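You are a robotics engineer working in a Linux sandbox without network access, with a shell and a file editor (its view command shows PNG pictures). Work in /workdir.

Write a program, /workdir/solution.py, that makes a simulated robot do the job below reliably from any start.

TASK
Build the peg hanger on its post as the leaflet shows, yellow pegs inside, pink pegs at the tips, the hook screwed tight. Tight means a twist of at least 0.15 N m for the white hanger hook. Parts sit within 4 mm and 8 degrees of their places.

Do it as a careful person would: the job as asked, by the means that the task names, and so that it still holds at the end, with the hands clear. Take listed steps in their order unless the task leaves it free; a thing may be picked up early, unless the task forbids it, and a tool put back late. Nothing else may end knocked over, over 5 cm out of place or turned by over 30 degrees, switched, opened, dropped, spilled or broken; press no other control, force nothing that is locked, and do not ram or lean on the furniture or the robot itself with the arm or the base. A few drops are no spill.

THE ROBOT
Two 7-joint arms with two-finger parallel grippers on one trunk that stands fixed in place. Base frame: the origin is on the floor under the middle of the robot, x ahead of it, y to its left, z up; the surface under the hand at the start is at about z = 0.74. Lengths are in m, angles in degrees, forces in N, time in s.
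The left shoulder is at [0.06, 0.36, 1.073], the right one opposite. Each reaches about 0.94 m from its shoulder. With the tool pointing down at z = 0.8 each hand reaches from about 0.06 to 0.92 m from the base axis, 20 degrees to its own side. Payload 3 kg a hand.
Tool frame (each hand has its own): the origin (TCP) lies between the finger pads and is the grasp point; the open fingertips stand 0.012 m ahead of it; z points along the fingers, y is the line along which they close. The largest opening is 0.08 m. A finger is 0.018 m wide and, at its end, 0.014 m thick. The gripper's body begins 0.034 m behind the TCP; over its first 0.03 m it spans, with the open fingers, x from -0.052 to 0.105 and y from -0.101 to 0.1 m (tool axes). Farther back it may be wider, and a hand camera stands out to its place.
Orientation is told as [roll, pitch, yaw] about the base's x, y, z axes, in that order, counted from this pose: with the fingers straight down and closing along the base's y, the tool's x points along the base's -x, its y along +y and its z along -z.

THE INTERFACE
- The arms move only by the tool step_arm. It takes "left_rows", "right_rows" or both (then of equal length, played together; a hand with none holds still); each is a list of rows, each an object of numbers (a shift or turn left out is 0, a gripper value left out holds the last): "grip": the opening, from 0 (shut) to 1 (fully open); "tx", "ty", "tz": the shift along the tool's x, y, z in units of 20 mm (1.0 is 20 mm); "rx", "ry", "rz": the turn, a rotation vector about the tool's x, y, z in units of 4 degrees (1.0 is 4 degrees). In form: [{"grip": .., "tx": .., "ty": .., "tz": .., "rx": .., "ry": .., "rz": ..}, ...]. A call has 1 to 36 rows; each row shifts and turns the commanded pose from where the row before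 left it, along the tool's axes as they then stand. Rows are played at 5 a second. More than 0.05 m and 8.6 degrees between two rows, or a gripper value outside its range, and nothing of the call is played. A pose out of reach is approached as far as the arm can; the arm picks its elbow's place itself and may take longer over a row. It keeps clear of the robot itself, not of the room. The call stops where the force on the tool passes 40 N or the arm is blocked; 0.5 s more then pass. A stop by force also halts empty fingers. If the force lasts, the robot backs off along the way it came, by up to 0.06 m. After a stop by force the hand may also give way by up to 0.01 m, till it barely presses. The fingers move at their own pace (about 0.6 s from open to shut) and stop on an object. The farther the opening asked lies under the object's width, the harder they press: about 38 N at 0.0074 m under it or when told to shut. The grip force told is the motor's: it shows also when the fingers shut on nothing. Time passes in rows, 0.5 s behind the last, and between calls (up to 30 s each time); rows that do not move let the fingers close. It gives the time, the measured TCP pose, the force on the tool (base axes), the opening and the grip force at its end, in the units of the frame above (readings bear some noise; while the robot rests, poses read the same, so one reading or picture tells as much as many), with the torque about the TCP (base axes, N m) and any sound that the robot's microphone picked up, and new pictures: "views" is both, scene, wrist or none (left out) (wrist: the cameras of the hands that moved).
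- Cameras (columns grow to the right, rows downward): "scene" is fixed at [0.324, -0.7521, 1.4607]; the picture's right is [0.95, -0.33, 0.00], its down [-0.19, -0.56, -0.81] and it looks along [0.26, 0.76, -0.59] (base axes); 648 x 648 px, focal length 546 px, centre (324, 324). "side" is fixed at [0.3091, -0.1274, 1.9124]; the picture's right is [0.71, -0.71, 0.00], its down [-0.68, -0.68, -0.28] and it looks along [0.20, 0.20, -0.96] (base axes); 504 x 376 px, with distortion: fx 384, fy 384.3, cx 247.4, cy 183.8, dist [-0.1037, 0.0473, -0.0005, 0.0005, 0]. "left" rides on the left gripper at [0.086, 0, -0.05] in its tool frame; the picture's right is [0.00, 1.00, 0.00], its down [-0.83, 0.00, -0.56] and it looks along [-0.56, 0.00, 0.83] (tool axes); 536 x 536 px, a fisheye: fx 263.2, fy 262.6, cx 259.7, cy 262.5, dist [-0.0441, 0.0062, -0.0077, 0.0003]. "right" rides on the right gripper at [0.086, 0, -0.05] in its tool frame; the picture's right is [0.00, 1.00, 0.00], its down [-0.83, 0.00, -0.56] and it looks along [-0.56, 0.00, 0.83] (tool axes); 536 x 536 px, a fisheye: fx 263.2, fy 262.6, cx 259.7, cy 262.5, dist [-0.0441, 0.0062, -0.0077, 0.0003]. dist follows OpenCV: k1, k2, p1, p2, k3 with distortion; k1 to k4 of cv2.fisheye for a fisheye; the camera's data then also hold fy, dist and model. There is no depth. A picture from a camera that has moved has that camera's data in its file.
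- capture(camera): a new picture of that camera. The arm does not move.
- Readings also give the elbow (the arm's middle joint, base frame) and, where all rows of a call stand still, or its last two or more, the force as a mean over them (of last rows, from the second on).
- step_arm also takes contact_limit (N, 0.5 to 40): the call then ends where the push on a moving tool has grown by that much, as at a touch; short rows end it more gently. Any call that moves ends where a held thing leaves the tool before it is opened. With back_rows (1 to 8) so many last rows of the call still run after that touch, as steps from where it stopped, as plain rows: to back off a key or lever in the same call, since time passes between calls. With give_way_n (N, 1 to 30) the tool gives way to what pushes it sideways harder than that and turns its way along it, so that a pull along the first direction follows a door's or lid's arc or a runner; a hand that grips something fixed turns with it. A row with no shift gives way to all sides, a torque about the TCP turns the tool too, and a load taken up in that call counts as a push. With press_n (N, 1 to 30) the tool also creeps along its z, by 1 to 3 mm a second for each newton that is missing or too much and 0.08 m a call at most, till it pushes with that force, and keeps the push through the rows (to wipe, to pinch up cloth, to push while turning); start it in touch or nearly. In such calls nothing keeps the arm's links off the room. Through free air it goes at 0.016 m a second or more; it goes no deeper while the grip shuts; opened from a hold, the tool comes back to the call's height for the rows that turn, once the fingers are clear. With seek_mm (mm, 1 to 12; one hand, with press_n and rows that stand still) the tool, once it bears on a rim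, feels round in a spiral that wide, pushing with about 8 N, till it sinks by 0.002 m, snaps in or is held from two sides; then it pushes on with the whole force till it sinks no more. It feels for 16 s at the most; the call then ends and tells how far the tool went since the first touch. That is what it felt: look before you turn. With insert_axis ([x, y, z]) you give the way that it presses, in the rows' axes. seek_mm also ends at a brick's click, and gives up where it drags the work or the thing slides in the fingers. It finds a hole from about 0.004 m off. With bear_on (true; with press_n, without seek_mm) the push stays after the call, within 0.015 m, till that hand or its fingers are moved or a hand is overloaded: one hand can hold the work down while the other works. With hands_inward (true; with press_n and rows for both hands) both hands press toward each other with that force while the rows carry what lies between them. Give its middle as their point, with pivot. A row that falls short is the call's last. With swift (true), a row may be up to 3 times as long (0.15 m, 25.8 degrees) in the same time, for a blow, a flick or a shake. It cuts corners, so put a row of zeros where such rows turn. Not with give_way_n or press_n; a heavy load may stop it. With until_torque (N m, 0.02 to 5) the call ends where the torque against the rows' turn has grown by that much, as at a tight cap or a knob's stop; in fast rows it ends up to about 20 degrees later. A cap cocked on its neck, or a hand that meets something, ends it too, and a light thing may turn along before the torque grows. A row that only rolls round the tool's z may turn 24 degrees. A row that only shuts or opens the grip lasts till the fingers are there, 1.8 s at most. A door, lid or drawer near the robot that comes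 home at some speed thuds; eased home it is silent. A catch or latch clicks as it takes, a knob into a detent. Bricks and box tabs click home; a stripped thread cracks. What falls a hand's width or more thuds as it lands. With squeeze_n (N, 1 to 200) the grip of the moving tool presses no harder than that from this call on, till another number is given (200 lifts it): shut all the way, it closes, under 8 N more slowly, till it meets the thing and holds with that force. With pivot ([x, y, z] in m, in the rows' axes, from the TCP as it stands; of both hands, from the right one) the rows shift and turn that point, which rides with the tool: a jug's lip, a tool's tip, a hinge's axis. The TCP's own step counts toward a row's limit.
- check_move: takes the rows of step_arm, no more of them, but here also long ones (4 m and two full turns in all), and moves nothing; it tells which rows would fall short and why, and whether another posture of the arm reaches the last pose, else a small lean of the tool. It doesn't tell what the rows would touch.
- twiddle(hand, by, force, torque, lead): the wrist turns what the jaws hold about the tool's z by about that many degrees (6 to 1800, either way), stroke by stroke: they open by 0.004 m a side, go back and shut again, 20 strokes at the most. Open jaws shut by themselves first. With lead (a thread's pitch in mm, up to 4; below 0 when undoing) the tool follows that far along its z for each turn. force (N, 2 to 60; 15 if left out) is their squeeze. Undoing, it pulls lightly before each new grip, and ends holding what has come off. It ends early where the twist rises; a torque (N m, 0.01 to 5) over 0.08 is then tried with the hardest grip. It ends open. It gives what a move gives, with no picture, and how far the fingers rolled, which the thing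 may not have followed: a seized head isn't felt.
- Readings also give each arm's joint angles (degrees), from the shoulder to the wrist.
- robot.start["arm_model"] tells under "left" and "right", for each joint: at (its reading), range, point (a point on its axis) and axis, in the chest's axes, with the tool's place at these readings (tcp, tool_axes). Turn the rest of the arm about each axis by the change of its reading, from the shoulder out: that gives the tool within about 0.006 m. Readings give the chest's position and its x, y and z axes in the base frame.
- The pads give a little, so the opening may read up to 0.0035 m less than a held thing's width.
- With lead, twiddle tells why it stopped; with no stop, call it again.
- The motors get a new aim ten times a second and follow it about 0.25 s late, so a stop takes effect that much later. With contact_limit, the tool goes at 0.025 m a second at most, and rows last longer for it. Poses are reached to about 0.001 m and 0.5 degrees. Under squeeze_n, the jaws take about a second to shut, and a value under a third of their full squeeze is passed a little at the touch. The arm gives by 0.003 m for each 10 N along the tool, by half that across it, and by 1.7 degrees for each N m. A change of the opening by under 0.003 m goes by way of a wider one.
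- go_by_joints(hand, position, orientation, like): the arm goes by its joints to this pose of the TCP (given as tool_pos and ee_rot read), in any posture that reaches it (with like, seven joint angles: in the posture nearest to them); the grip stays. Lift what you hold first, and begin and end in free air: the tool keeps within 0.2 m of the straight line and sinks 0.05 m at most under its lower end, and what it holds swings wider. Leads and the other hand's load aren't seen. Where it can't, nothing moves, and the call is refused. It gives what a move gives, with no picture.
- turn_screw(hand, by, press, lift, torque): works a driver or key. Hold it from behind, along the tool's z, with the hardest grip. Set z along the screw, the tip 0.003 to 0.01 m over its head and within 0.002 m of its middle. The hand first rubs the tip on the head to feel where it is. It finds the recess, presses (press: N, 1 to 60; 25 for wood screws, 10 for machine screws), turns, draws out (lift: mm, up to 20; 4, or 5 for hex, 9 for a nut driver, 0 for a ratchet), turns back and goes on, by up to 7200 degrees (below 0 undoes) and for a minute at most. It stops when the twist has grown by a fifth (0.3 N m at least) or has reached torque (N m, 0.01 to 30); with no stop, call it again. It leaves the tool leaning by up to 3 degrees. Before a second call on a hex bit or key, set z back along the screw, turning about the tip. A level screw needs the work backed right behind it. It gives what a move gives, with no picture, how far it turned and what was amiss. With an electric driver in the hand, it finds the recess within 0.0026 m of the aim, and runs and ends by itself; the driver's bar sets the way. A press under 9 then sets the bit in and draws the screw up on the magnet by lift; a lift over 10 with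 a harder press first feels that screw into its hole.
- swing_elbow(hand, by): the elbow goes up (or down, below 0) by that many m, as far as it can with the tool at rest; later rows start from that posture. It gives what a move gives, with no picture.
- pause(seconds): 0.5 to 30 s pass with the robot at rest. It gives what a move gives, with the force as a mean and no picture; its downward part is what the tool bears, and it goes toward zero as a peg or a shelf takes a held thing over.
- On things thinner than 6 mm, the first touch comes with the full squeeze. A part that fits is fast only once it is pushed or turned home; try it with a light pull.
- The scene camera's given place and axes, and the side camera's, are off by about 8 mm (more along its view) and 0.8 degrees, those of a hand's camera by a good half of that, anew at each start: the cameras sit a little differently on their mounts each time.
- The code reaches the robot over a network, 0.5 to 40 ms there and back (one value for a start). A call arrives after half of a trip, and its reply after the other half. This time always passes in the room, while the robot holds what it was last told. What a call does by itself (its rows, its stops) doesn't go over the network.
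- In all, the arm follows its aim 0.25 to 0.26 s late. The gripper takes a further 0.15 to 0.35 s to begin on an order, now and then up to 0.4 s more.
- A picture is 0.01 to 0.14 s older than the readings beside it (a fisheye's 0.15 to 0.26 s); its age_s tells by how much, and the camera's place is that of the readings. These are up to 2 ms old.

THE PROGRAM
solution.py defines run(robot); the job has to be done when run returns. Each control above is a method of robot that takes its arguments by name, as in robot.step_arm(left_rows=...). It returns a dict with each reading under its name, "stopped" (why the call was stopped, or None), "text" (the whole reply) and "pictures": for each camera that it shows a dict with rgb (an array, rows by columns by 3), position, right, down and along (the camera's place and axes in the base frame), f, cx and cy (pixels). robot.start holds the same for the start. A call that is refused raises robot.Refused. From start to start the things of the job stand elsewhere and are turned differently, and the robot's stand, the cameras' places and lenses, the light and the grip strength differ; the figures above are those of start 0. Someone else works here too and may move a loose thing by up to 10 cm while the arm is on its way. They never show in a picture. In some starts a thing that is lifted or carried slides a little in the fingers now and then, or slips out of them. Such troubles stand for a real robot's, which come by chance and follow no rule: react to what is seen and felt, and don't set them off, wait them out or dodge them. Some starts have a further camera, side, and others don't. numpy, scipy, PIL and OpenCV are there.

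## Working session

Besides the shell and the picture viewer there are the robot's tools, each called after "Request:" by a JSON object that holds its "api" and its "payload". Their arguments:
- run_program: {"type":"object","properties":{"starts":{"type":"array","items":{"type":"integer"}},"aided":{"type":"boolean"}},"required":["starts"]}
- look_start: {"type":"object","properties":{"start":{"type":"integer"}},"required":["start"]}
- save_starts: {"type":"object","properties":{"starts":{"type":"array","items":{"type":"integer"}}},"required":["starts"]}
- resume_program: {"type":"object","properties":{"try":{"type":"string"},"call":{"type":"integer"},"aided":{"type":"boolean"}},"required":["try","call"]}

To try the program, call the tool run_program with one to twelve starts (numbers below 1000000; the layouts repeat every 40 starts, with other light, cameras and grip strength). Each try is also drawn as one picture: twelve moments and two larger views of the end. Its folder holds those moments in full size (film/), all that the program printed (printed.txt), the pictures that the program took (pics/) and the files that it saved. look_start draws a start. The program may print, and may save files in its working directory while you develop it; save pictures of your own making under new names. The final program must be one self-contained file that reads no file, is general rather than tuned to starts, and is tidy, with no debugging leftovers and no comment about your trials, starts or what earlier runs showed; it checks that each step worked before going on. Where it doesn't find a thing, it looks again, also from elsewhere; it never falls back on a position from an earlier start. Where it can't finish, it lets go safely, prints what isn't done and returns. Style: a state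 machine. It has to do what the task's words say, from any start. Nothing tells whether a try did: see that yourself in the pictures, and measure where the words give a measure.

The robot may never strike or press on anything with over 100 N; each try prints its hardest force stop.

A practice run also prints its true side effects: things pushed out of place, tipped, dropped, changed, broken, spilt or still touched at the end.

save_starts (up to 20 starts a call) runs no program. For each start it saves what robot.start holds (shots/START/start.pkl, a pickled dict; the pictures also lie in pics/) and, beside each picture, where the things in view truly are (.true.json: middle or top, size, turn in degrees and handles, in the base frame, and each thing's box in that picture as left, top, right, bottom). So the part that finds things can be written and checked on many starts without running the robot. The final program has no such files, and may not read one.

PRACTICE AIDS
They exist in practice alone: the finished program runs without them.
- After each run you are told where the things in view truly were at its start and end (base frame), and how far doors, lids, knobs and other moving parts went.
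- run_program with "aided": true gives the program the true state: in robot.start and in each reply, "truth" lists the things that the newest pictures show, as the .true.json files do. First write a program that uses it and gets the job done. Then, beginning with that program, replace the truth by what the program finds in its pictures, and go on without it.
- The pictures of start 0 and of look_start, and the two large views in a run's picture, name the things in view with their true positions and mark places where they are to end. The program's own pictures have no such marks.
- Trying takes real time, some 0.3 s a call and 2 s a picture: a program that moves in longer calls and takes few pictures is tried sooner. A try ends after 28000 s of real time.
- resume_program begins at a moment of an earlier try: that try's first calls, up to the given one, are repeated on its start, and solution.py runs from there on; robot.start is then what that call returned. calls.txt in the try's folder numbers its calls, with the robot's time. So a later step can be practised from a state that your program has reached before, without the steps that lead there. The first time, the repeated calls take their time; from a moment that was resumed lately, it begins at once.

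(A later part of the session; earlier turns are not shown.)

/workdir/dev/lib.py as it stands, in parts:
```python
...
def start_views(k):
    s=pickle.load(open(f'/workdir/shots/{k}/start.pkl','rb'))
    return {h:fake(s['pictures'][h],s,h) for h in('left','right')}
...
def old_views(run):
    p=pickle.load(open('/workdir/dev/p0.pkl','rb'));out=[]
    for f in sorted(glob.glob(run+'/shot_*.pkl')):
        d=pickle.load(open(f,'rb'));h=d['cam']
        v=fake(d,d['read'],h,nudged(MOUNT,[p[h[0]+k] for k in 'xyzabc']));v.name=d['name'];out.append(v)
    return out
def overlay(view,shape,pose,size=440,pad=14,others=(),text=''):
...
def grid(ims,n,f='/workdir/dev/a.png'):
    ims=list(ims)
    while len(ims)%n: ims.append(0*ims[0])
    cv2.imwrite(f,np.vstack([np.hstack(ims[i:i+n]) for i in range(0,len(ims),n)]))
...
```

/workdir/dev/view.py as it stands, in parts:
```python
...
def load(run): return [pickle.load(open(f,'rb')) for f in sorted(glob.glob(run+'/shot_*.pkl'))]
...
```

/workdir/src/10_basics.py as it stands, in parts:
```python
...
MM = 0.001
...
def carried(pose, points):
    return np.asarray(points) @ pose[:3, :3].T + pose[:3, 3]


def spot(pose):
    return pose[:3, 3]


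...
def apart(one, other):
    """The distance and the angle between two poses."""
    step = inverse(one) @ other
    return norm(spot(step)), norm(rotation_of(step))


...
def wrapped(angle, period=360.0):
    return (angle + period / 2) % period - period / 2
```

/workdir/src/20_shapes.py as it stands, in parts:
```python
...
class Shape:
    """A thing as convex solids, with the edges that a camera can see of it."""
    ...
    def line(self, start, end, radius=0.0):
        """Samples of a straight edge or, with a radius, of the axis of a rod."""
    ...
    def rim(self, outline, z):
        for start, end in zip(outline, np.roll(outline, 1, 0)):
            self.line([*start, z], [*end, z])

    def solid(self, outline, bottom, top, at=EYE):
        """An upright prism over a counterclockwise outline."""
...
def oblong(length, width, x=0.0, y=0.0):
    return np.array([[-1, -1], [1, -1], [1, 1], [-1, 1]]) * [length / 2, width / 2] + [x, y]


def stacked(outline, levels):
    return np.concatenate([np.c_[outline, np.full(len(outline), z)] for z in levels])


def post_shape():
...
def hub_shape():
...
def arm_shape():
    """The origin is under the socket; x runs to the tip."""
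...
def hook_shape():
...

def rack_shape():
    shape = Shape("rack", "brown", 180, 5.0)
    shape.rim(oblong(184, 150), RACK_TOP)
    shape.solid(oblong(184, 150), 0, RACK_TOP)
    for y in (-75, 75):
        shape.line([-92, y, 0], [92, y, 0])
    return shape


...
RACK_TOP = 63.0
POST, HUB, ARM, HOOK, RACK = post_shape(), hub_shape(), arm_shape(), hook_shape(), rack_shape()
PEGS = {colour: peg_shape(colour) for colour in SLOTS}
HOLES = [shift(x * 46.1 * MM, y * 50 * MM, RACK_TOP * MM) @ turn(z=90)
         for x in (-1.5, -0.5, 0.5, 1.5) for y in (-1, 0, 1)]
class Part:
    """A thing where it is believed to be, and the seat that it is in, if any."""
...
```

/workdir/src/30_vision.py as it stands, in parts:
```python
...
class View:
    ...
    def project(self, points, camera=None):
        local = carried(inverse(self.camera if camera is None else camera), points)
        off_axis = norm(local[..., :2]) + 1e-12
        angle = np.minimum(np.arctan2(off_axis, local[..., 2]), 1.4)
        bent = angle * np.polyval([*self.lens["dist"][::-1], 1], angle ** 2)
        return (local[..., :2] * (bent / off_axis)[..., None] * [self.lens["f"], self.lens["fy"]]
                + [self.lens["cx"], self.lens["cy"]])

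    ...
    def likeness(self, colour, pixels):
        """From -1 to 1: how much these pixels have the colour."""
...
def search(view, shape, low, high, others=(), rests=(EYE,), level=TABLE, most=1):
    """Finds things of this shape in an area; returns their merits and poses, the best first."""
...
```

```bash
cd /workdir; cat src/40_hand.py src/50_plan.py
```

```text
# ---------------------------------------------------------------- the hands

ROW_KEYS = ("tx", "ty", "tz", "rx", "ry", "rz")
FULL_OPENING = 0.08
REACH = (0.26, 0.708)
ROLL_LIMIT = 152


class Dropped(Setback):
    """The held part has left the fingers."""


class Rig:
    """The robot and its newest readings."""

    def __init__(self, robot):
        self.robot, self.readings = robot, robot.start

    def call(self, control, **arguments):
        try:
            self.readings = getattr(self.robot, control)(**arguments)
        except self.robot.Refused as refusal:
            raise Setback(f"{control} was refused: {refusal}") from None
        return self.readings["stopped"]


class Hand:
    """One arm with its gripper and camera. The aim is the pose last asked of it."""

    def __init__(self, rig, side):
        self.rig, self.side = rig, side
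        self.sign = 1 if side == "left" else -1
        start = rig.readings
        self.shoulder = (np.array(start["chest position"])
                         + np.array(start["arm_model"][side]["point"][0]) @ np.array(start["chest axes"]))
        self.mount, self.wood, self.aim = MOUNT, None, self.pose
        self.load, self.hold = None, None

    def reading(self, name):
        return np.array(self.rig.readings[f"{self.side}_{name}"])

    @property
    def pose(self):
        pose = shift(*self.reading("tool_pos"))
        pose[:3, :3] = Rotation.from_euler("xyz", self.reading("ee_rot"), degrees=True).as_matrix()
        return pose @ DOWN

    @property
    def width(self):
        return float(self.reading("gripper_width"))

    @property
    def force(self):
        return self.reading("wrist_force")

    def wrist(self, tool):
        """Where the wrist is for a tool pose, and the last joint's turn from mid-range."""
        axis = tool[:3, 2]
        knuckle = spot(tool) - 0.2104 * axis
        ray = knuckle - self.shoulder
        outward = unit(ray - (ray @ axis) * axis)
        roll = np.degrees(np.arctan2(-outward @ tool[:3, 1], -outward @ tool[:3, 0]))
        return knuckle - 0.088 * outward, wrapped(roll + 45 * self.sign)

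    def strain(self, tool):
        """Zero for an easy pose, growing toward the arm's limits, infinite beyond them."""
        wrist, roll = self.wrist(tool)
        stretch = norm(wrist - self.shoulder)
        if not REACH[0] < stretch < REACH[1] or abs(roll) > ROLL_LIMIT:
            return np.inf
        return max(0.0, stretch - REACH[1] + 0.04) / 0.02 + max(0.0, abs(roll) - ROLL_LIMIT + 20) / 20

    def within_reach(self, tool):
        wrist, roll = self.wrist(tool)
        return REACH[0] - 0.01 < norm(wrist - self.shoulder) < REACH[1] + 0.006 and abs(roll) < ROLL_LIMIT + 8

    def attitude(self, tool):
        """A pose as position, lean and a heading that is counted within the wrist's range."""
        hinge = np.cross([0, 0, -1], tool[:3, 2])
        lean = unit(hinge) * lean_of(tool @ DOWN)
        heading = yaw_of(turn(*-lean) @ tool @ DOWN)
        ray = spot(tool) - self.shoulder
        expected = np.degrees(np.arctan2(ray[1], ray[0])) + self.wrist(tool)[1] - 45 * self.sign
        return np.r_[spot(tool), lean, expected + wrapped(heading - expected)]

    def line(self, start, end, stride=0.04, twist=7.5):
        """The poses along the straight way from one pose to another."""
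        first, last = self.attitude(start), self.attitude(end)
        change = last - first
        count = int(max(norm(change[:3]) / stride, np.hypot(norm(change[3:6]), change[6]) / twist) + 0.999)
        return [shift(*state[:3]) @ turn(*state[3:6]) @ turn(z=state[6]) @ DOWN
                for state in np.linspace(first, last, max(count, 1) + 1)[1:]]

    def play(self, poses, opening=None, **options):
        """Goes through the poses; returns why it was stopped, if it was."""
        for first in range(0, len(poses), 36):
            rows = []
            for pose in poses[first:first + 36]:
                step = inverse(self.aim) @ pose
                rows.append(dict(zip(ROW_KEYS, map(float, [*spot(step) / 0.02, *rotation_of(step) / 4]))))
                self.aim = pose
            if opening is not None:
                rows[0]["grip"] = float(opening / FULL_OPENING)
            stopped = self.rig.call("step_arm", **{self.side + "_rows": rows}, **options)
            distance, angle = apart(self.aim, self.pose)
            if stopped or distance > 4 * MM or angle > 1.5:
                self.aim = self.pose
            self.check_load()
            if stopped:
                return stopped
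        return None

    def check_load(self):
        if self.load is not None and self.width < 4 * MM:
            raise Dropped(f"the {self.load.shape.name} slipped out")

    def go(self, *poses, opening=None, stride=0.04):
        """Moves through free air along straight lines."""
        way = [self.aim, *poses]
        stopped = self.play([pose for start, end in zip(way, way[1:]) for pose in self.line(start, end, stride)],
                            opening)
        if stopped or apart(self.pose, poses[-1])[0] > 0.012:
            raise Setback(f"the {self.side} hand did not arrive ({stopped})")

    def sink(self, depth, stride, limit):
        """Goes straight down till it touches; returns whether it did."""
        return self.play(self.line(self.aim, raised(self.aim, -depth), stride), contact_limit=limit) is not None

    def settle(self, target, point=(0, 0, 0), tolerance=0.3 * MM):
        """Corrects the aim till a point of the tool is where it would be at the target."""
        for _ in range(5):
            miss = carried(target, point) - carried(self.pose, point)
            skew = rotation_of(target @ inverse(self.pose))
            if norm(miss[:2]) < tolerance and abs(miss[2]) < 2.5 * tolerance and norm(skew) < 0.6:
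                break
            pivot = shift(*carried(self.aim, point))
            self.play([shift(*0.8 * miss) @ pivot @ turn(*0.7 * skew) @ inverse(pivot) @ self.aim])

    def grip(self, opening):
        self.rig.call("step_arm", **{self.side + "_rows": [{"grip": float(opening / FULL_OPENING)}]})

    def rest(self):
        self.rig.call("pause", seconds=0.5)
        self.check_load()

    def look(self):
        self.rest()
        view = View(self.rig.robot.capture(camera=self.side)["pictures"][self.side], self)
        if self.wood is None:
            self.wood = view.wood
        return view


# ---------------------------------------------------------------- the room

class Room:
    """The two walls beside the table and the leaflets that stand on it."""

    def __init__(self):
        self.walls, self.points = np.array([2.0, 2.0]), np.zeros((0, 3))

    def measure(self, left, right, parts):
        self.walls = np.array([self.wall(right, 0, np.arange(0.8, 1.3, 0.002), np.arange(-0.4, -0.08, 0.01)),
                               self.wall(left, 1, np.arange(0.3, 0.8, 0.002), np.arange(0.5, 0.9, 0.01))])
        self.points = self.leaflets((right, left), parts)

    @staticmethod
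    def wall(view, axis, along, across):
        """The foot of a wall: where the wood gives way to a bluer tone."""
        points = np.full((len(along), len(across), 3), TABLE)
        points[..., axis], points[..., 1 - axis] = along[:, None], across
        seen = view.shows(points.reshape(-1, 3)).reshape(points.shape[:2])
        rows = seen.mean(1) > 0.4
        blue = np.percentile(np.where(seen, sample(view.tone, view.project(points))[..., 2], 9), 20, axis=1)[rows]
        wood = blue < (np.median(blue[:40]) + np.median(blue[-15:])) / 2
        return along[rows][wood].max() if wood.any() else along[-1]

    def leaflets(self, views, parts):
        """Points that fill the leaning white sheets, from the nearer camera's view of their feet."""
        right, left = (Chart(view, "white", (0.7, -0.66), self.walls - 0.02, TABLE, parts, 3 * MM) for view in views)
        use_left = left.seen & ((left.points[..., 1] > (left.eye[1] + right.eye[1]) / 2) | ~right.seen)
        white = np.uint8(np.where(use_left, left.values, right.values) > 0.55)
        for how, size in ((cv2.MORPH_OPEN, (3, 3)), (cv2.MORPH_CLOSE, (15, 9)), (cv2.MORPH_OPEN, (21, 9))):
            white = cv2.morphologyEx(white, how, np.ones(size))
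        feet = grey_opening(np.where(white.any(0), white.argmax(0), len(white)), 55)
        slope = np.arange(0, 0.261, 0.013)[:, None] * [np.tan(np.radians(28)), 0, 1]
        points = [np.zeros((0, 3))]
        for count, column in enumerate(np.flatnonzero(feet < len(white))[::3]):
            foot = left.points[feet[column], column]
            points += [foot + slope] + [foot + slope[::2] + [0.05, 0, 0]] * (count % 2)
        return np.concatenate(points)


# ---------------------------------------------------------------- keeping clear

HAND_BULK = np.array([[[-31, -104, -120], [31, 104, -60]], [[-56, -21, -88], [-28, 21, -43]],
                      [[72, -21, -89], [113, 21, -42]], [[28, -8, -103], [82, 8, -63]],
                      [[-47, -47, -260], [47, 47, -117]], [[-26, -96, -165], [26, 96, -117]]]) * MM
WRIST_RADIUS = 0.085
FINGERS = slice(-6, None)


@functools.cache
def hand_boxes(millimetres):
    """The hand as boxes; the last six are the fingers, with room to spare sideways."""
    boxes = np.r_[HAND_BULK, gripper_shape(millimetres * MM).boxes()]
    boxes[FINGERS] += np.array([[-1, -1, 0], [1, 1, 0]]) * MM
    return boxes


class Space:
    """The free space between the room and some parts."""

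    def __init__(self, room, parts):
        self.walls = room.walls
        self.points = np.concatenate([room.points] + [part.points() for part in parts])

    def box_gaps(self, boxes, pose):
        """Each box's distance from the nearest thing or wall, and its height over the table."""
        middles = carried(pose, boxes.mean(1))
        spans = np.ptp(boxes, axis=1) / 2 @ abs(pose[:3, :3]).T
        low, high = middles - spans, middles + spans
        gaps = np.minimum((self.walls - high[:, :2]).min(1), 0.03)
        near = self.points[((self.points > low.min(0) - 0.03) & (self.points < high.max(0) + 0.03)).all(1)]
        if len(near):
            local = carried(inverse(pose), near)
            outside = np.maximum(np.maximum(boxes[:, None, 0] - local, local - boxes[:, None, 1]), 0)
            gaps = np.minimum(gaps, np.sqrt(np.einsum("bpk,bpk->bp", outside, outside).min(1)))
        return gaps, low[:, 2] - TABLE

    def hand_gaps(self, hand, tool, opening):
        """The room around the fingers and around the rest of the hand."""
        gaps = np.minimum(*self.box_gaps(hand_boxes(round(opening / MM)), tool))
        wrist = hand.wrist(tool)[0]
        around = min((self.walls - wrist[:2]).min(), norm(self.points - wrist).min(initial=1)) - WRIST_RADIUS
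        return gaps[FINGERS].min(), min(gaps[:-6].min(), around)

    def crowding(self, hand, tool, opening):
        """What it costs to come straight down to a tool pose; infinite where it cannot be done."""
        least = 1.0
        for height in (0, 0.02, 0.05, 0.08):
            fingers, body = self.hand_gaps(hand, raised(tool, height), opening)
            least = min(least, body)
            if fingers < 0.5 * MM or least < 3 * MM or hand.strain(raised(tool, height)) == np.inf:
                return np.inf
        return 3 * max(0.0, 1 - least / 0.012)

    def travel_gap(self, hand, tool, opening):
        gap = min(self.hand_gaps(hand, tool, opening))
        if hand.load is not None:
            gap = min(gap, np.minimum(*self.box_gaps(hand.load.shape.boxes(), tool @ hand.hold)).min())
        return gap

    def route(self, hand, goal, opening):
        """The corners of a free way from the hand's aim to a goal."""
        start = hand.aim
        ends = [(end, self.travel_gap(hand, end, opening)) for end in (start, goal)]
        checked = {}

        def free(one, other):
            key = one.tobytes(), other.tobytes()
            if key not in checked:
                checked[key] = all(passable(pose) for pose in hand.line(one, other, 0.02, 10)[::-1])
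            return checked[key]

        def passable(pose):
            wanted = min([0.012] + [gap - MM + 0.1 * apart(end, pose)[0] for end, gap in ends])
            return hand.within_reach(pose) and self.travel_gap(hand, pose, opening) >= max(wanted, 0.2 * MM)

        far = norm(spot(goal)[:2] - spot(start)[:2]) > 0.07
        ways = [out + back[::-1] for out in self.exits(hand, start, far) for back in self.exits(hand, goal, far)]
        ways.sort(key=lambda way: norm(np.diff([spot(pose) for pose in way], axis=0)).sum())
        for way in ways[:600]:
            legs = sorted(zip(way, way[1:]), key=lambda leg: norm(spot(leg[0]) - spot(leg[1])))
            if all(free(*leg) for leg in legs):
                return way[1:]
        raise Setback(f"no free way for the {hand.side} hand")

    def exits(self, hand, pose, far):
        """Short ways out of a pose: straight up, or first to one side."""
        lowest = self.box_gaps(hand_boxes(0), pose)[1].min() - 0.025
        if hand.load is not None:
            lowest = min(lowest, self.box_gaps(hand.load.shape.boxes(), pose @ hand.hold)[1].min())
        least = max(0.0, 0.08 - lowest) if far else 0.0
        ways = [[pose, raised(pose, least + more)] if least + more else [pose]
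                for more in (0, 0.025, 0.05, 0.08, 0.12, 0.18)]
        for x, y in polygon(0.13, 6):
            aside = shift(x, y) @ pose
            ways += [[pose, aside, raised(aside, least + more)] for more in (0.03, 0.12)]
            ways.append([pose, raised(pose, least + 0.05), raised(aside, least + 0.12)])
        return ways


# ---------------------------------------------------------------- grasps

Grasp = collections.namedtuple("Grasp", "tool width cost")
Move = collections.namedtuple("Move", "cost hand part grasp seat goal")
SPARE_OPENING = 11 * MM


def tip_depth(tilt):
    """How far the fingertips reach below the grasp point (mm)."""
    return 12 * np.cos(np.radians(tilt)) + 9.5 * abs(np.sin(np.radians(tilt)))


def from_above(x, z, heading, tilt, width, cost=0.0):
    tool = shift(x * MM, 0, z * MM) @ turn(z=heading) @ DOWN @ turn(y=tilt)
    return Grasp(tool, width * MM, cost + abs(tilt) / 15 + (tilt / 40) ** 2)


def grasps_of(shape):
    tilts = (0, 10, -10, 20, -20, 30, -30, 40, -40)
    if shape is HUB:
        return [from_above(0, 36.5 + tip_depth(tilt), heading, tilt, 11.4)
                for heading in range(0, 360, 20) for tilt in tilts]
    if shape is ARM:
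        return [from_above(x, 1.5 + tip_depth(tilt), heading, tilt, 16, (x - 25) / 50 + 0.5 * (heading == 0))
                for x in (25, 45, 70, 95, 112) for heading in (0, 180) for tilt in tilts]
    if shape is HOOK:
        centred = [from_above(0, RING, heading, tilt, 8.7) for heading in (0, 180) for tilt in tilts]
        return [grasp._replace(tool=grasp.tool @ shift(z=-21.5 * MM)) for grasp in centred]
    return [from_above(0, 1.3 + tip_depth(tilt), heading, tilt, *((21, 0.7) if heading % 180 else (14, 0)))
            for heading in (0, 90, 180, 270) for tilt in tilts[:7]]


def best_move(room, things, offers, goals, grasps):
    """The cheapest way for one hand to take one of the offered parts to one of the goals.

    Offers are (cost, hand, part) and goals are (cost, seat, pose of the part).
    """
    options = []
    for (price, hand, part), grasp in itertools.product(offers, grasps):
        taking = price + grasp.cost + hand.strain(part.pose @ grasp.tool)
        if taking < np.inf:
            options += [Move(taking + cost + hand.strain(goal @ grasp.tool), hand, part, grasp, seat, goal)
                        for cost, seat, goal in goals]
    spaces = {part: Space(room, [thing for thing in things if thing is not part]) for _, _, part in offers}
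    known, best = {}, None

    def crowding(move, pose):
        tool = pose @ move.grasp.tool
        key = move.hand, tool.tobytes()
        if key not in known:
            known[key] = spaces[move.part].crowding(move.hand, tool, move.grasp.width + SPARE_OPENING)
        return known[key]

    for move in sorted(options, key=lambda move: move.cost):
        bound = np.inf if best is None else best.cost
        if move.cost >= bound:
            break
        cost = move.cost + crowding(move, move.part.pose)
        if cost < bound and cost + crowding(move, move.goal) < bound:
            best = move._replace(cost=cost + crowding(move, move.goal))
    return best
```

```bash
cd /workdir; cat dev/lib.py dev/harness.py dev/build.py dev/t7.py; ls runs
```

```text
import sys,pickle,glob,json,time,types
sys.path.insert(0,'/workdir/dev')
import build
for _f in sorted(glob.glob('/workdir/src/*.py')): exec(compile(open(_f).read(),_f,'exec'))
def rpy_pose(p,rpy):
    T=shift(*p);T[:3,:3]=Rotation.from_euler('xyz',rpy,degrees=True).as_matrix();return T@DOWN
def fake(pic,read,h,mount=None,wood=None):
    hand=types.SimpleNamespace(pose=rpy_pose(read[h+'_tool_pos'],read[h+'_ee_rot']),width=read[h+'_gripper_width'],mount=MOUNT if mount is None else mount,wood=wood,side=h)
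    return View(pic,hand)
def start_views(k):
    s=pickle.load(open(f'/workdir/shots/{k}/start.pkl','rb'))
    return {h:fake(s['pictures'][h],s,h) for h in('left','right')}
def truth(k):
    out={}
    for f in glob.glob(f'/workdir/shots/{k}/pics/*.true.json'):
        for t in json.load(open(f))['things']: out[(t['name'],tuple(t['centre']))]=t
    return list(out.values())
def true_part(t):
    T=shift(*t['centre'])@turn(z=t['yaw']);n=t['name']
    if 'hub' in n: return Part(HUB,T@shift(z=-.025))
    if 'arm' in n: return Part(ARM,T@shift(-.0558,0,-.01))
    return Part(PEGS[n.split()[0]],T@shift(z=.0245))
def old_views(run):
    p=pickle.load(open('/workdir/dev/p0.pkl','rb'));out=[]
    for f in sorted(glob.glob(run+'/shot_*.pkl')):
        d=pickle.load(open(f,'rb'));h=d['cam']
        v=fake(d,d['read'],h,nudged(MOUNT,[p[h[0]+k] for k in 'xyzabc']));v.name=d['name'];out.append(v)
    return out
def overlay(view,shape,pose,size=440,pad=14,others=(),text=''):
    eye=carried(inverse(pose),spot(view.camera));P,T=shape.outline(eye);W=carried(pose,P)
    ok=~shape.hides(P,eye,-.15*MM)&view.shows(W)
    for o in others: ok&=~o.hides(W,spot(view.camera),0.)
    allp=view.project(W);uv=allp[ok];b=uv if len(uv) else allp
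    c=(b.min(0)+b.max(0))/2;r=(b.max(0)-b.min(0)).max()/2+pad;k=size/2/r
    A=np.array([[-k,0,size/2+k*c[0]],[0,-k,size/2+k*c[1]]]);im=cv2.warpAffine(view.image[:,:,::-1].astype(np.uint8),A,(size,size),flags=cv2.INTER_CUBIC)
    for q in uv: cv2.circle(im,tuple(int(v) for v in (A[:,:2]@q+A[:,2])*16),18,(0,0,255) if shape.colour!='pink' else (0,255,0),-1,cv2.LINE_AA,4)
    cv2.putText(im,text,(4,16),0,.5,(0,0,0),3);cv2.putText(im,text,(4,16),0,.5,(0,255,0),1)
    return im
def grid(ims,n,f='/workdir/dev/a.png'):
    ims=list(ims)
    while len(ims)%n: ims.append(0*ims[0])
    cv2.imwrite(f,np.vstack([np.hstack(ims[i:i+n]) for i in range(0,len(ims),n)]))
def say(T): return f'{(spot(T)*1000).round(1)} {Rotation.from_matrix(T[:3,:3]).as_euler("ZYX",degrees=True).round(1)}'
def load_view(f,mount=None):
    d=pickle.load(open(f,'rb'));d['rgb']=cv2.imdecode(d['png'],1)
    hand=types.SimpleNamespace(pose=d['tool'],width=d['width'],mount=d['mount'] if mount is None else mount,wood=d['wood'],side=d['side'])
    return View(d,hand)
def run_views(run): return [load_view(f) for f in sorted(glob.glob(run+'/view_*.pkl'))]
def plot(x,ys,ylim,title='',size=(220,200),marks=()):
    im=np.full((size[1],size[0],3),255,np.uint8);X=lambda v:(v-x[0])/(x[-1]-x[0])*size[0];Y=lambda v:(ylim[1]-v)/(ylim[1]-ylim[0])*size[1]
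    cv2.line(im,(0,int(Y(0))),(size[0],int(Y(0))),(200,200,200));cv2.rectangle(im,(0,0),(size[0]-1,size[1]-1),(150,150,150))
    for m in marks: cv2.line(im,(int(X(m)),0),(int(X(m)),size[1]),(0,200,0))
    for y,c in zip(ys,((0,0,0),(0,0,255),(255,0,0),(0,160,0))):
        ok=np.isfinite(y);cv2.polylines(im,[np.int32(np.c_[X(np.asarray(x)),Y(np.asarray(y))][ok]*16)],False,c,1,cv2.LINE_AA,4)
    cv2.putText(im,title,(3,14),0,.45,(0,0,0),1);return im


# ================= DEV HARNESS =================
import pickle, time as _time, os as _os, traceback as _tb
_LOG = []
_N = {"calls": 0, "views": 0}
_RIG = [None]
def say(T): return f'{(spot(T)*1000).round(1)} {Rotation.from_matrix(T[:3,:3]).as_euler("ZYX",degrees=True).round(1)}'
def log(*a):
    t = _RIG[0].readings["time_s"] if _RIG[0] else 0
    with open("log.txt", "a") as f: print(f"[{t:6.1f} c{_N['calls']} v{_N['views']}]", *a, file=f)
_call = Rig.call
def _call2(self, control, **k):
    _RIG[0] = self
    r = _call(self, control, **k); _N["calls"] += 1
    if r: log("  STOPPED", str(r)[:200])
    for l in self.readings["text"].split("\n"):
        if "sound" in l.lower() or "heard" in l.lower(): log("  SOUND", l[:200])
    return r
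Rig.call = _call2
_vinit = View.__init__
def _vinit2(self, picture, hand):
    _vinit(self, picture, hand); _N["views"] += 1; _N["calls"] += 1; self.number = _N["views"]
    d = {k: v for k, v in picture.items() if k != "rgb"}
    d.update(png=cv2.imencode(".png", picture["rgb"])[1], tool=hand.pose, width=hand.width, side=hand.side, mount=hand.mount, wood=hand.wood)
    pickle.dump(d, open(f"view_{_N['views']:03d}.pkl", "wb"))
View.__init__ = _vinit2
import glob,sys,re
def source(dev=True):
    t=''.join(open(f).read() for f in sorted(glob.glob('/workdir/src/*.py')))
    if not dev: t=''.join(l for l in t.splitlines(True) if not l.rstrip().endswith('#DEV'))
    return t
if __name__=='__main__':
    if sys.argv[1]=='final': t=source(False)
    else: t=source(True)+open('/workdir/dev/harness.py').read()+(open(sys.argv[1]).read() if sys.argv[1]!='dev' else '')
    open('/workdir/solution.py','w').write(t); compile(t,'solution.py','exec'); print(len(t.splitlines()),'lines')
from lib import *
# layouts from the start pictures (uncalibrated), for testing the planner offline
L={};ims=[]
for k in range(20):
    V=start_views(k);l,r=V['left'],V['right']
    p=np.mean([spot(search(v,POST,(.4,-.3),(.9,.4))[0][1]) for v in(l,r)],0);post=Part(POST,shift(round((p[0]-.01)/.05)*.05+.01,round(p[1]/.05)*.05,TABLE))
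    T=[true_part(t) for t in truth(k)];parts=[post]+[t for t in T if t.shape in(HUB,ARM)]
    pegs=[t for t in T if t.shape.name.endswith('peg')];a=yaw_of(pegs[0].pose)+90
    Q=np.array([carried(turn(z=-a),spot(t.pose)) for t in pegs]);c=Q.min(0)+[.0695,.0505,0]
    rack=Part(RACK,turn(z=a)@shift(c[0],c[1],TABLE));parts.append(rack)
    m,P=search(r,RACK,(.35,-.45),(1,.3),[post])[0]
    parts.append(Part(HOOK,search(r,HOOK,(.35,-.45),(1.,.3),parts)[0][1]))
    s=search(l,ARM,(.3,-.25),(.95,.6),parts);parts.append(Part(ARM,s[0][1]))
    room=Room();room.measure(l,r,parts)
    print(k,say(post.pose),'rack',round(m,2),np.round(apart(P,rack.pose),3),'arm',round(s[0][0],2),room.walls,len(room.points))
    L[k]=dict(parts=[(q.shape.name,q.pose) for q in parts],walls=room.walls,points=room.points)
    im=np.full((300,420,3),255,np.uint8);px=lambda P:np.int32(np.c_[(0.7-P[:,1])/.0033,(1.2-P[:,0])/.0033])
    for q in parts+[None]:
        for u in px(q.points() if q else room.points): cv2.circle(im,tuple(map(int,u)),0,(0,0,0) if q else(0,0,255),-1)
    w=px(np.array([[*room.walls,0]]))[0];im[w[1]]=(255,0,0);im[:,w[0]]=(255,0,0)
    for j in range(6): cv2.line(im,*[tuple(map(int,u)) for u in px(carried(post.pose@turn(z=30+60*j),[[0,0,0],[.158,0,0]]))],(0,190,0),2)
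    cv2.putText(im,str(k),(30,290),0,.7,(0,0,0),2);ims.append(im)
pickle.dump(L,open('layouts.pkl','wb'));grid(ims,4)
002_start1
003_start0
004_start0
005_start0
006_start0
007_start0
008_start0
009_start1
009_start14
009_start5
```

View /workdir/dev/b.png

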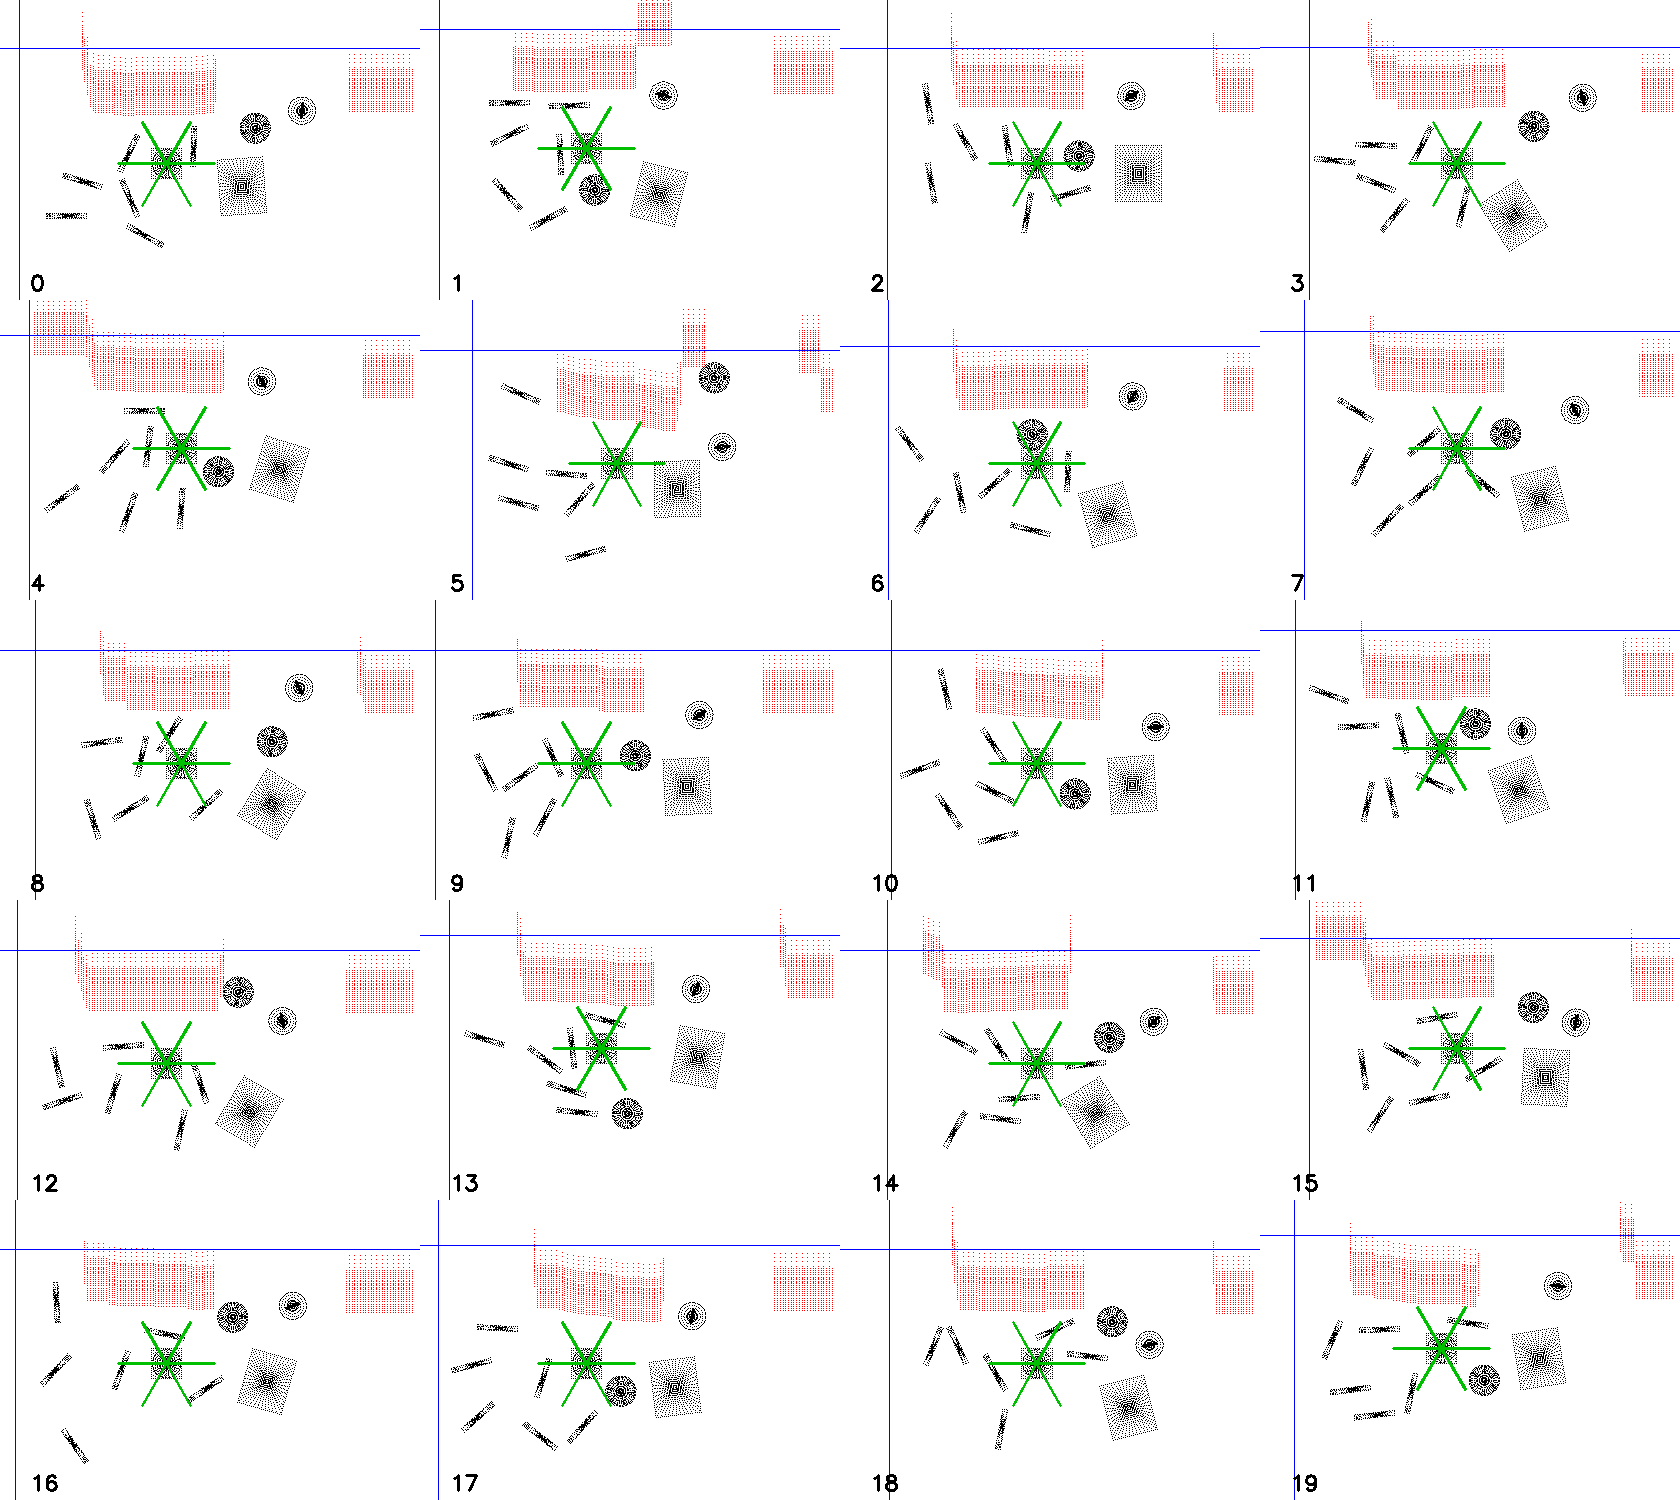

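View /workdir/start0/pics/000_scene.png

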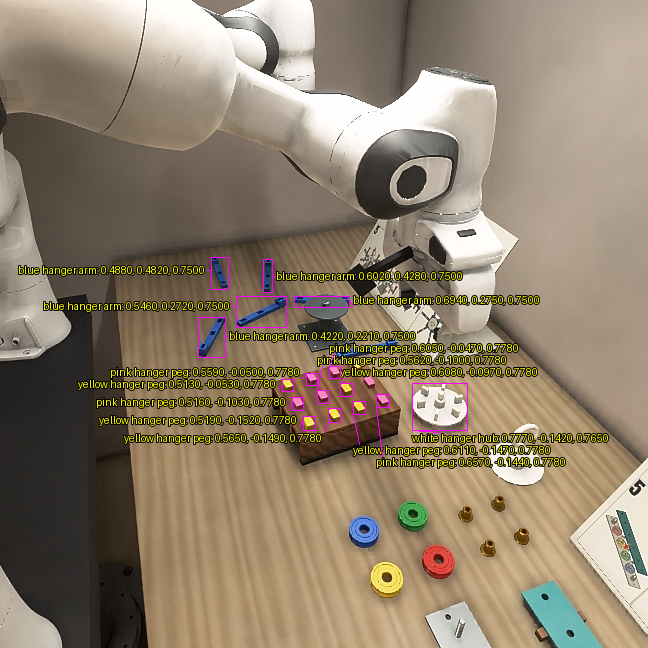

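```bash
cd /workdir; cat dev/x_survey.py; cat dev/t8.py; ls runs/009_start1 runs/008_start0 | head -80
```

```text
def run(robot):
    rig=Rig(robot);H={s:Hand(rig,s) for s in('left','right')}
    for s,h in H.items():
        y=0.28 if s=='left' else -0.2
        for x,z in((0.5,1.12),(0.66,1.1)):
            h.go(shift(x,y,z)@DOWN);v=h.look()
        print(s,h.wrist(h.pose),h.reading('joint angles'))
from lib import *
L=pickle.load(open('layouts.pkl','rb'));ims=[]
for k in (1,16,17,18,8,10,9,12):
    r=start_views(k)['right'];T=[p for n,p in L[k]['parts'] if n=='rack'][0]
    ch=Chart(r,'brown',(.3,-.5),(1,.3),TABLE,[])
    s,G=ch.best_shift(RACK,T,.03);P,m=fit(RACK,G,[r],ON_TABLE,COARSE[1:])
    print(k,round(s,2),round(m,2),round(ch.best_shift(RACK,G@turn(z=90),.03)[0],2),apart(G,P));ims.append(overlay(r,RACK,P,text=str(k)))
grid(ims,4)
runs/008_start0:
calls.txt
film
film.png
pics
printed.txt
shot_001_tight.pkl
shot_002_tight.pkl
shot_003_tight.pkl
shot_004_rack.pkl
shot_005_peg.pkl
shot_006_peg.pkl
shot_007_look.pkl
shot_008_look.pkl
shot_009_pegover.pkl
shot_010_pegin.pkl
shot_011_pegdone.pkl
solution.py

runs/009_start1:
calls.txt
film
film.png
pics
printed.txt
solution.py
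view_001.pkl
view_002.pkl
view_003.pkl
view_004.pkl
```

```bash
cd /workdir/dev; cat > t9.py <<'E'
from lib import *
V=old_views('/workdir/runs/008_start0')
grid([v.image[:,:,::-1].astype(np.uint8) for v in V[3:11]],4)
print([v.name for v in V])
E
python t9.py
```

```text
['tight', 'tight', 'tight', 'rack', 'peg', 'peg', 'look', 'look', 'pegover', 'pegin', 'pegdone']
```

View /workdir/dev/a.png

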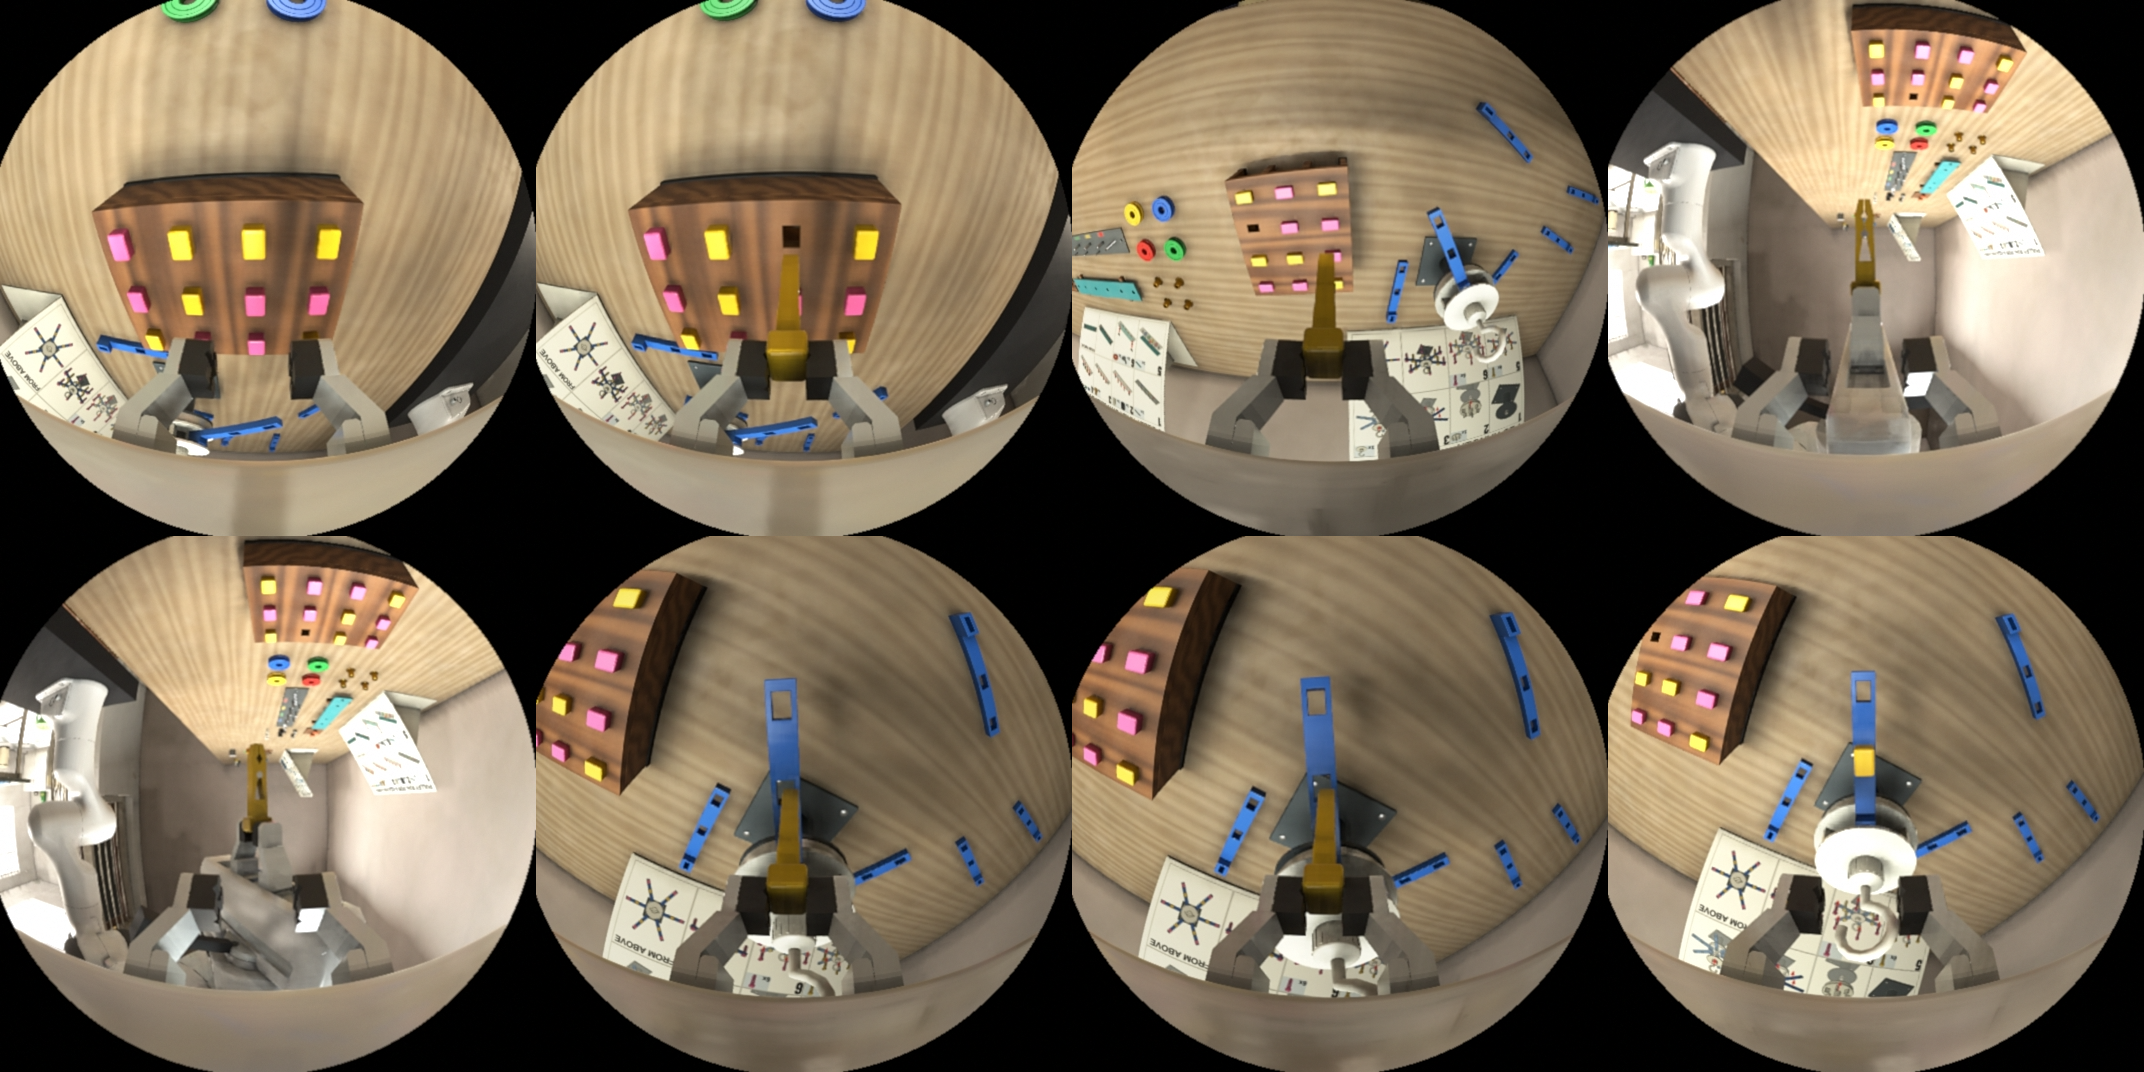

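```bash
cd /workdir; python - <<'E'
import re
f='src/20_shapes.py';t=open(f).read()
t=t.replace('''def rack_shape():
    shape = Shape("rack", "brown", 180, 5.0)
    shape.rim(oblong(184, 150), RACK_TOP)
    shape.solid(oblong(184, 150), 0, RACK_TOP)
    for y in (-75, 75):
        shape.line([-92, y, 0], [92, y, 0])
    return shape
''','''def rack_shape(filled):
    """The rack, with the tops of the pegs in the filled holes and the rims of the other holes."""
    shape = Shape("rack", "brown", 180 if filled == filled[::-1] else 360, 6.0)
    shape.rim(oblong(184, 150), RACK_TOP)
    shape.solid(oblong(184, 150), 0, RACK_TOP)
    for hole, full in zip(HOLES, filled):
        size, height = ((14, 20.2), 9.6) if full else ((9.7, 14.8), 0)
        shape.rim(oblong(*size, *spot(hole)[:2] / MM), RACK_TOP + height)
    return shape
''')
t=t.replace('POST, HUB, ARM, HOOK, RACK = post_shape(), hub_shape(), arm_shape(), hook_shape(), rack_shape()','POST, HUB, ARM, HOOK = post_shape(), hub_shape(), arm_shape(), hook_shape()')
open(f,'w').write(t)
E
cd dev; cat > t8.py <<'E'
from lib import *
L=pickle.load(open('layouts.pkl','rb'));ims=[];RACK=rack_shape([True]*12)
for k in range(20):
    r=start_views(k)['right'];T=[p for n,p in L[k]['parts'] if n=='rack'][0]
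    t=time.time();S=search(r,RACK,(.35,-.45),(1,.3),[Part(POST,L[k]['parts'][0][1])])
    m,P=S[0];d=apart(T,P)
    cols=''
    for h in HOLES:
        px=r.project(carried(P@h,stacked(oblong(8,5),[9.6])*MM))[None]
        y,p=r.likeness('yellow',px).mean(),r.likeness('pink',px).mean();cols+='Y' if y>.5 else 'P' if p>.5 else '?'
    print(k,round(m,2),round(d[0]*1e3,1),round(wrapped(d[1],180),1),cols,round(time.time()-t,1));ims.append(overlay(r,RACK,P,size=330,text=str(k)))
grid(ims,5)
E
python t8.py
```

```text
0 0.86 7.1 0.0 YPYYPPYYPPPY 0.2
1 0.28 22.9 88.0 ???????????? 0.4
2 0.71 3.5 0.6 YPYYPPYYPPPY 0.2
3 0.68 3.2 0.1 ?PY?PPYYPPPY 0.2
4 0.79 5.9 -0.6 YPPPYYPPYYPY 0.2
5 0.5 1.0 0.5 YPYYPPYYPPPY 0.3
6 0.67 8.5 0.4 YPYYPPYYPPPY 0.2
7 0.79 1.6 0.1 YPYYPPYYPPPY 0.2
8 0.67 6.0 -0.4 YPPPY?P???PY 0.2
9 0.43 7.5 0.8 YPYYPPYYPPPY 0.5
10 0.71 6.5 0.4 YPYYPPYYPPPY 0.2
11 0.71 2.0 0.0 YPYYPPYYPPPY 0.2
12 0.64 1.5 -0.4 YPPPYYPPYYPY 0.2
13 0.82 8.9 -0.4 YPPPYYPPYY?? 0.2
14 0.59 6.0 0.5 YPYYPPYYPPPY 0.2
15 0.28 8.1 0.7 ???????????? 0.3
16 0.53 2.2 -0.3 YPPPY????YPY 0.2Traceback (most recent call last):
  File "/workdir/dev/t8.py", line 6, in <module>
    m,P=S[0];d=apart(T,P)
        ~^^^
IndexError: list index out of range
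```

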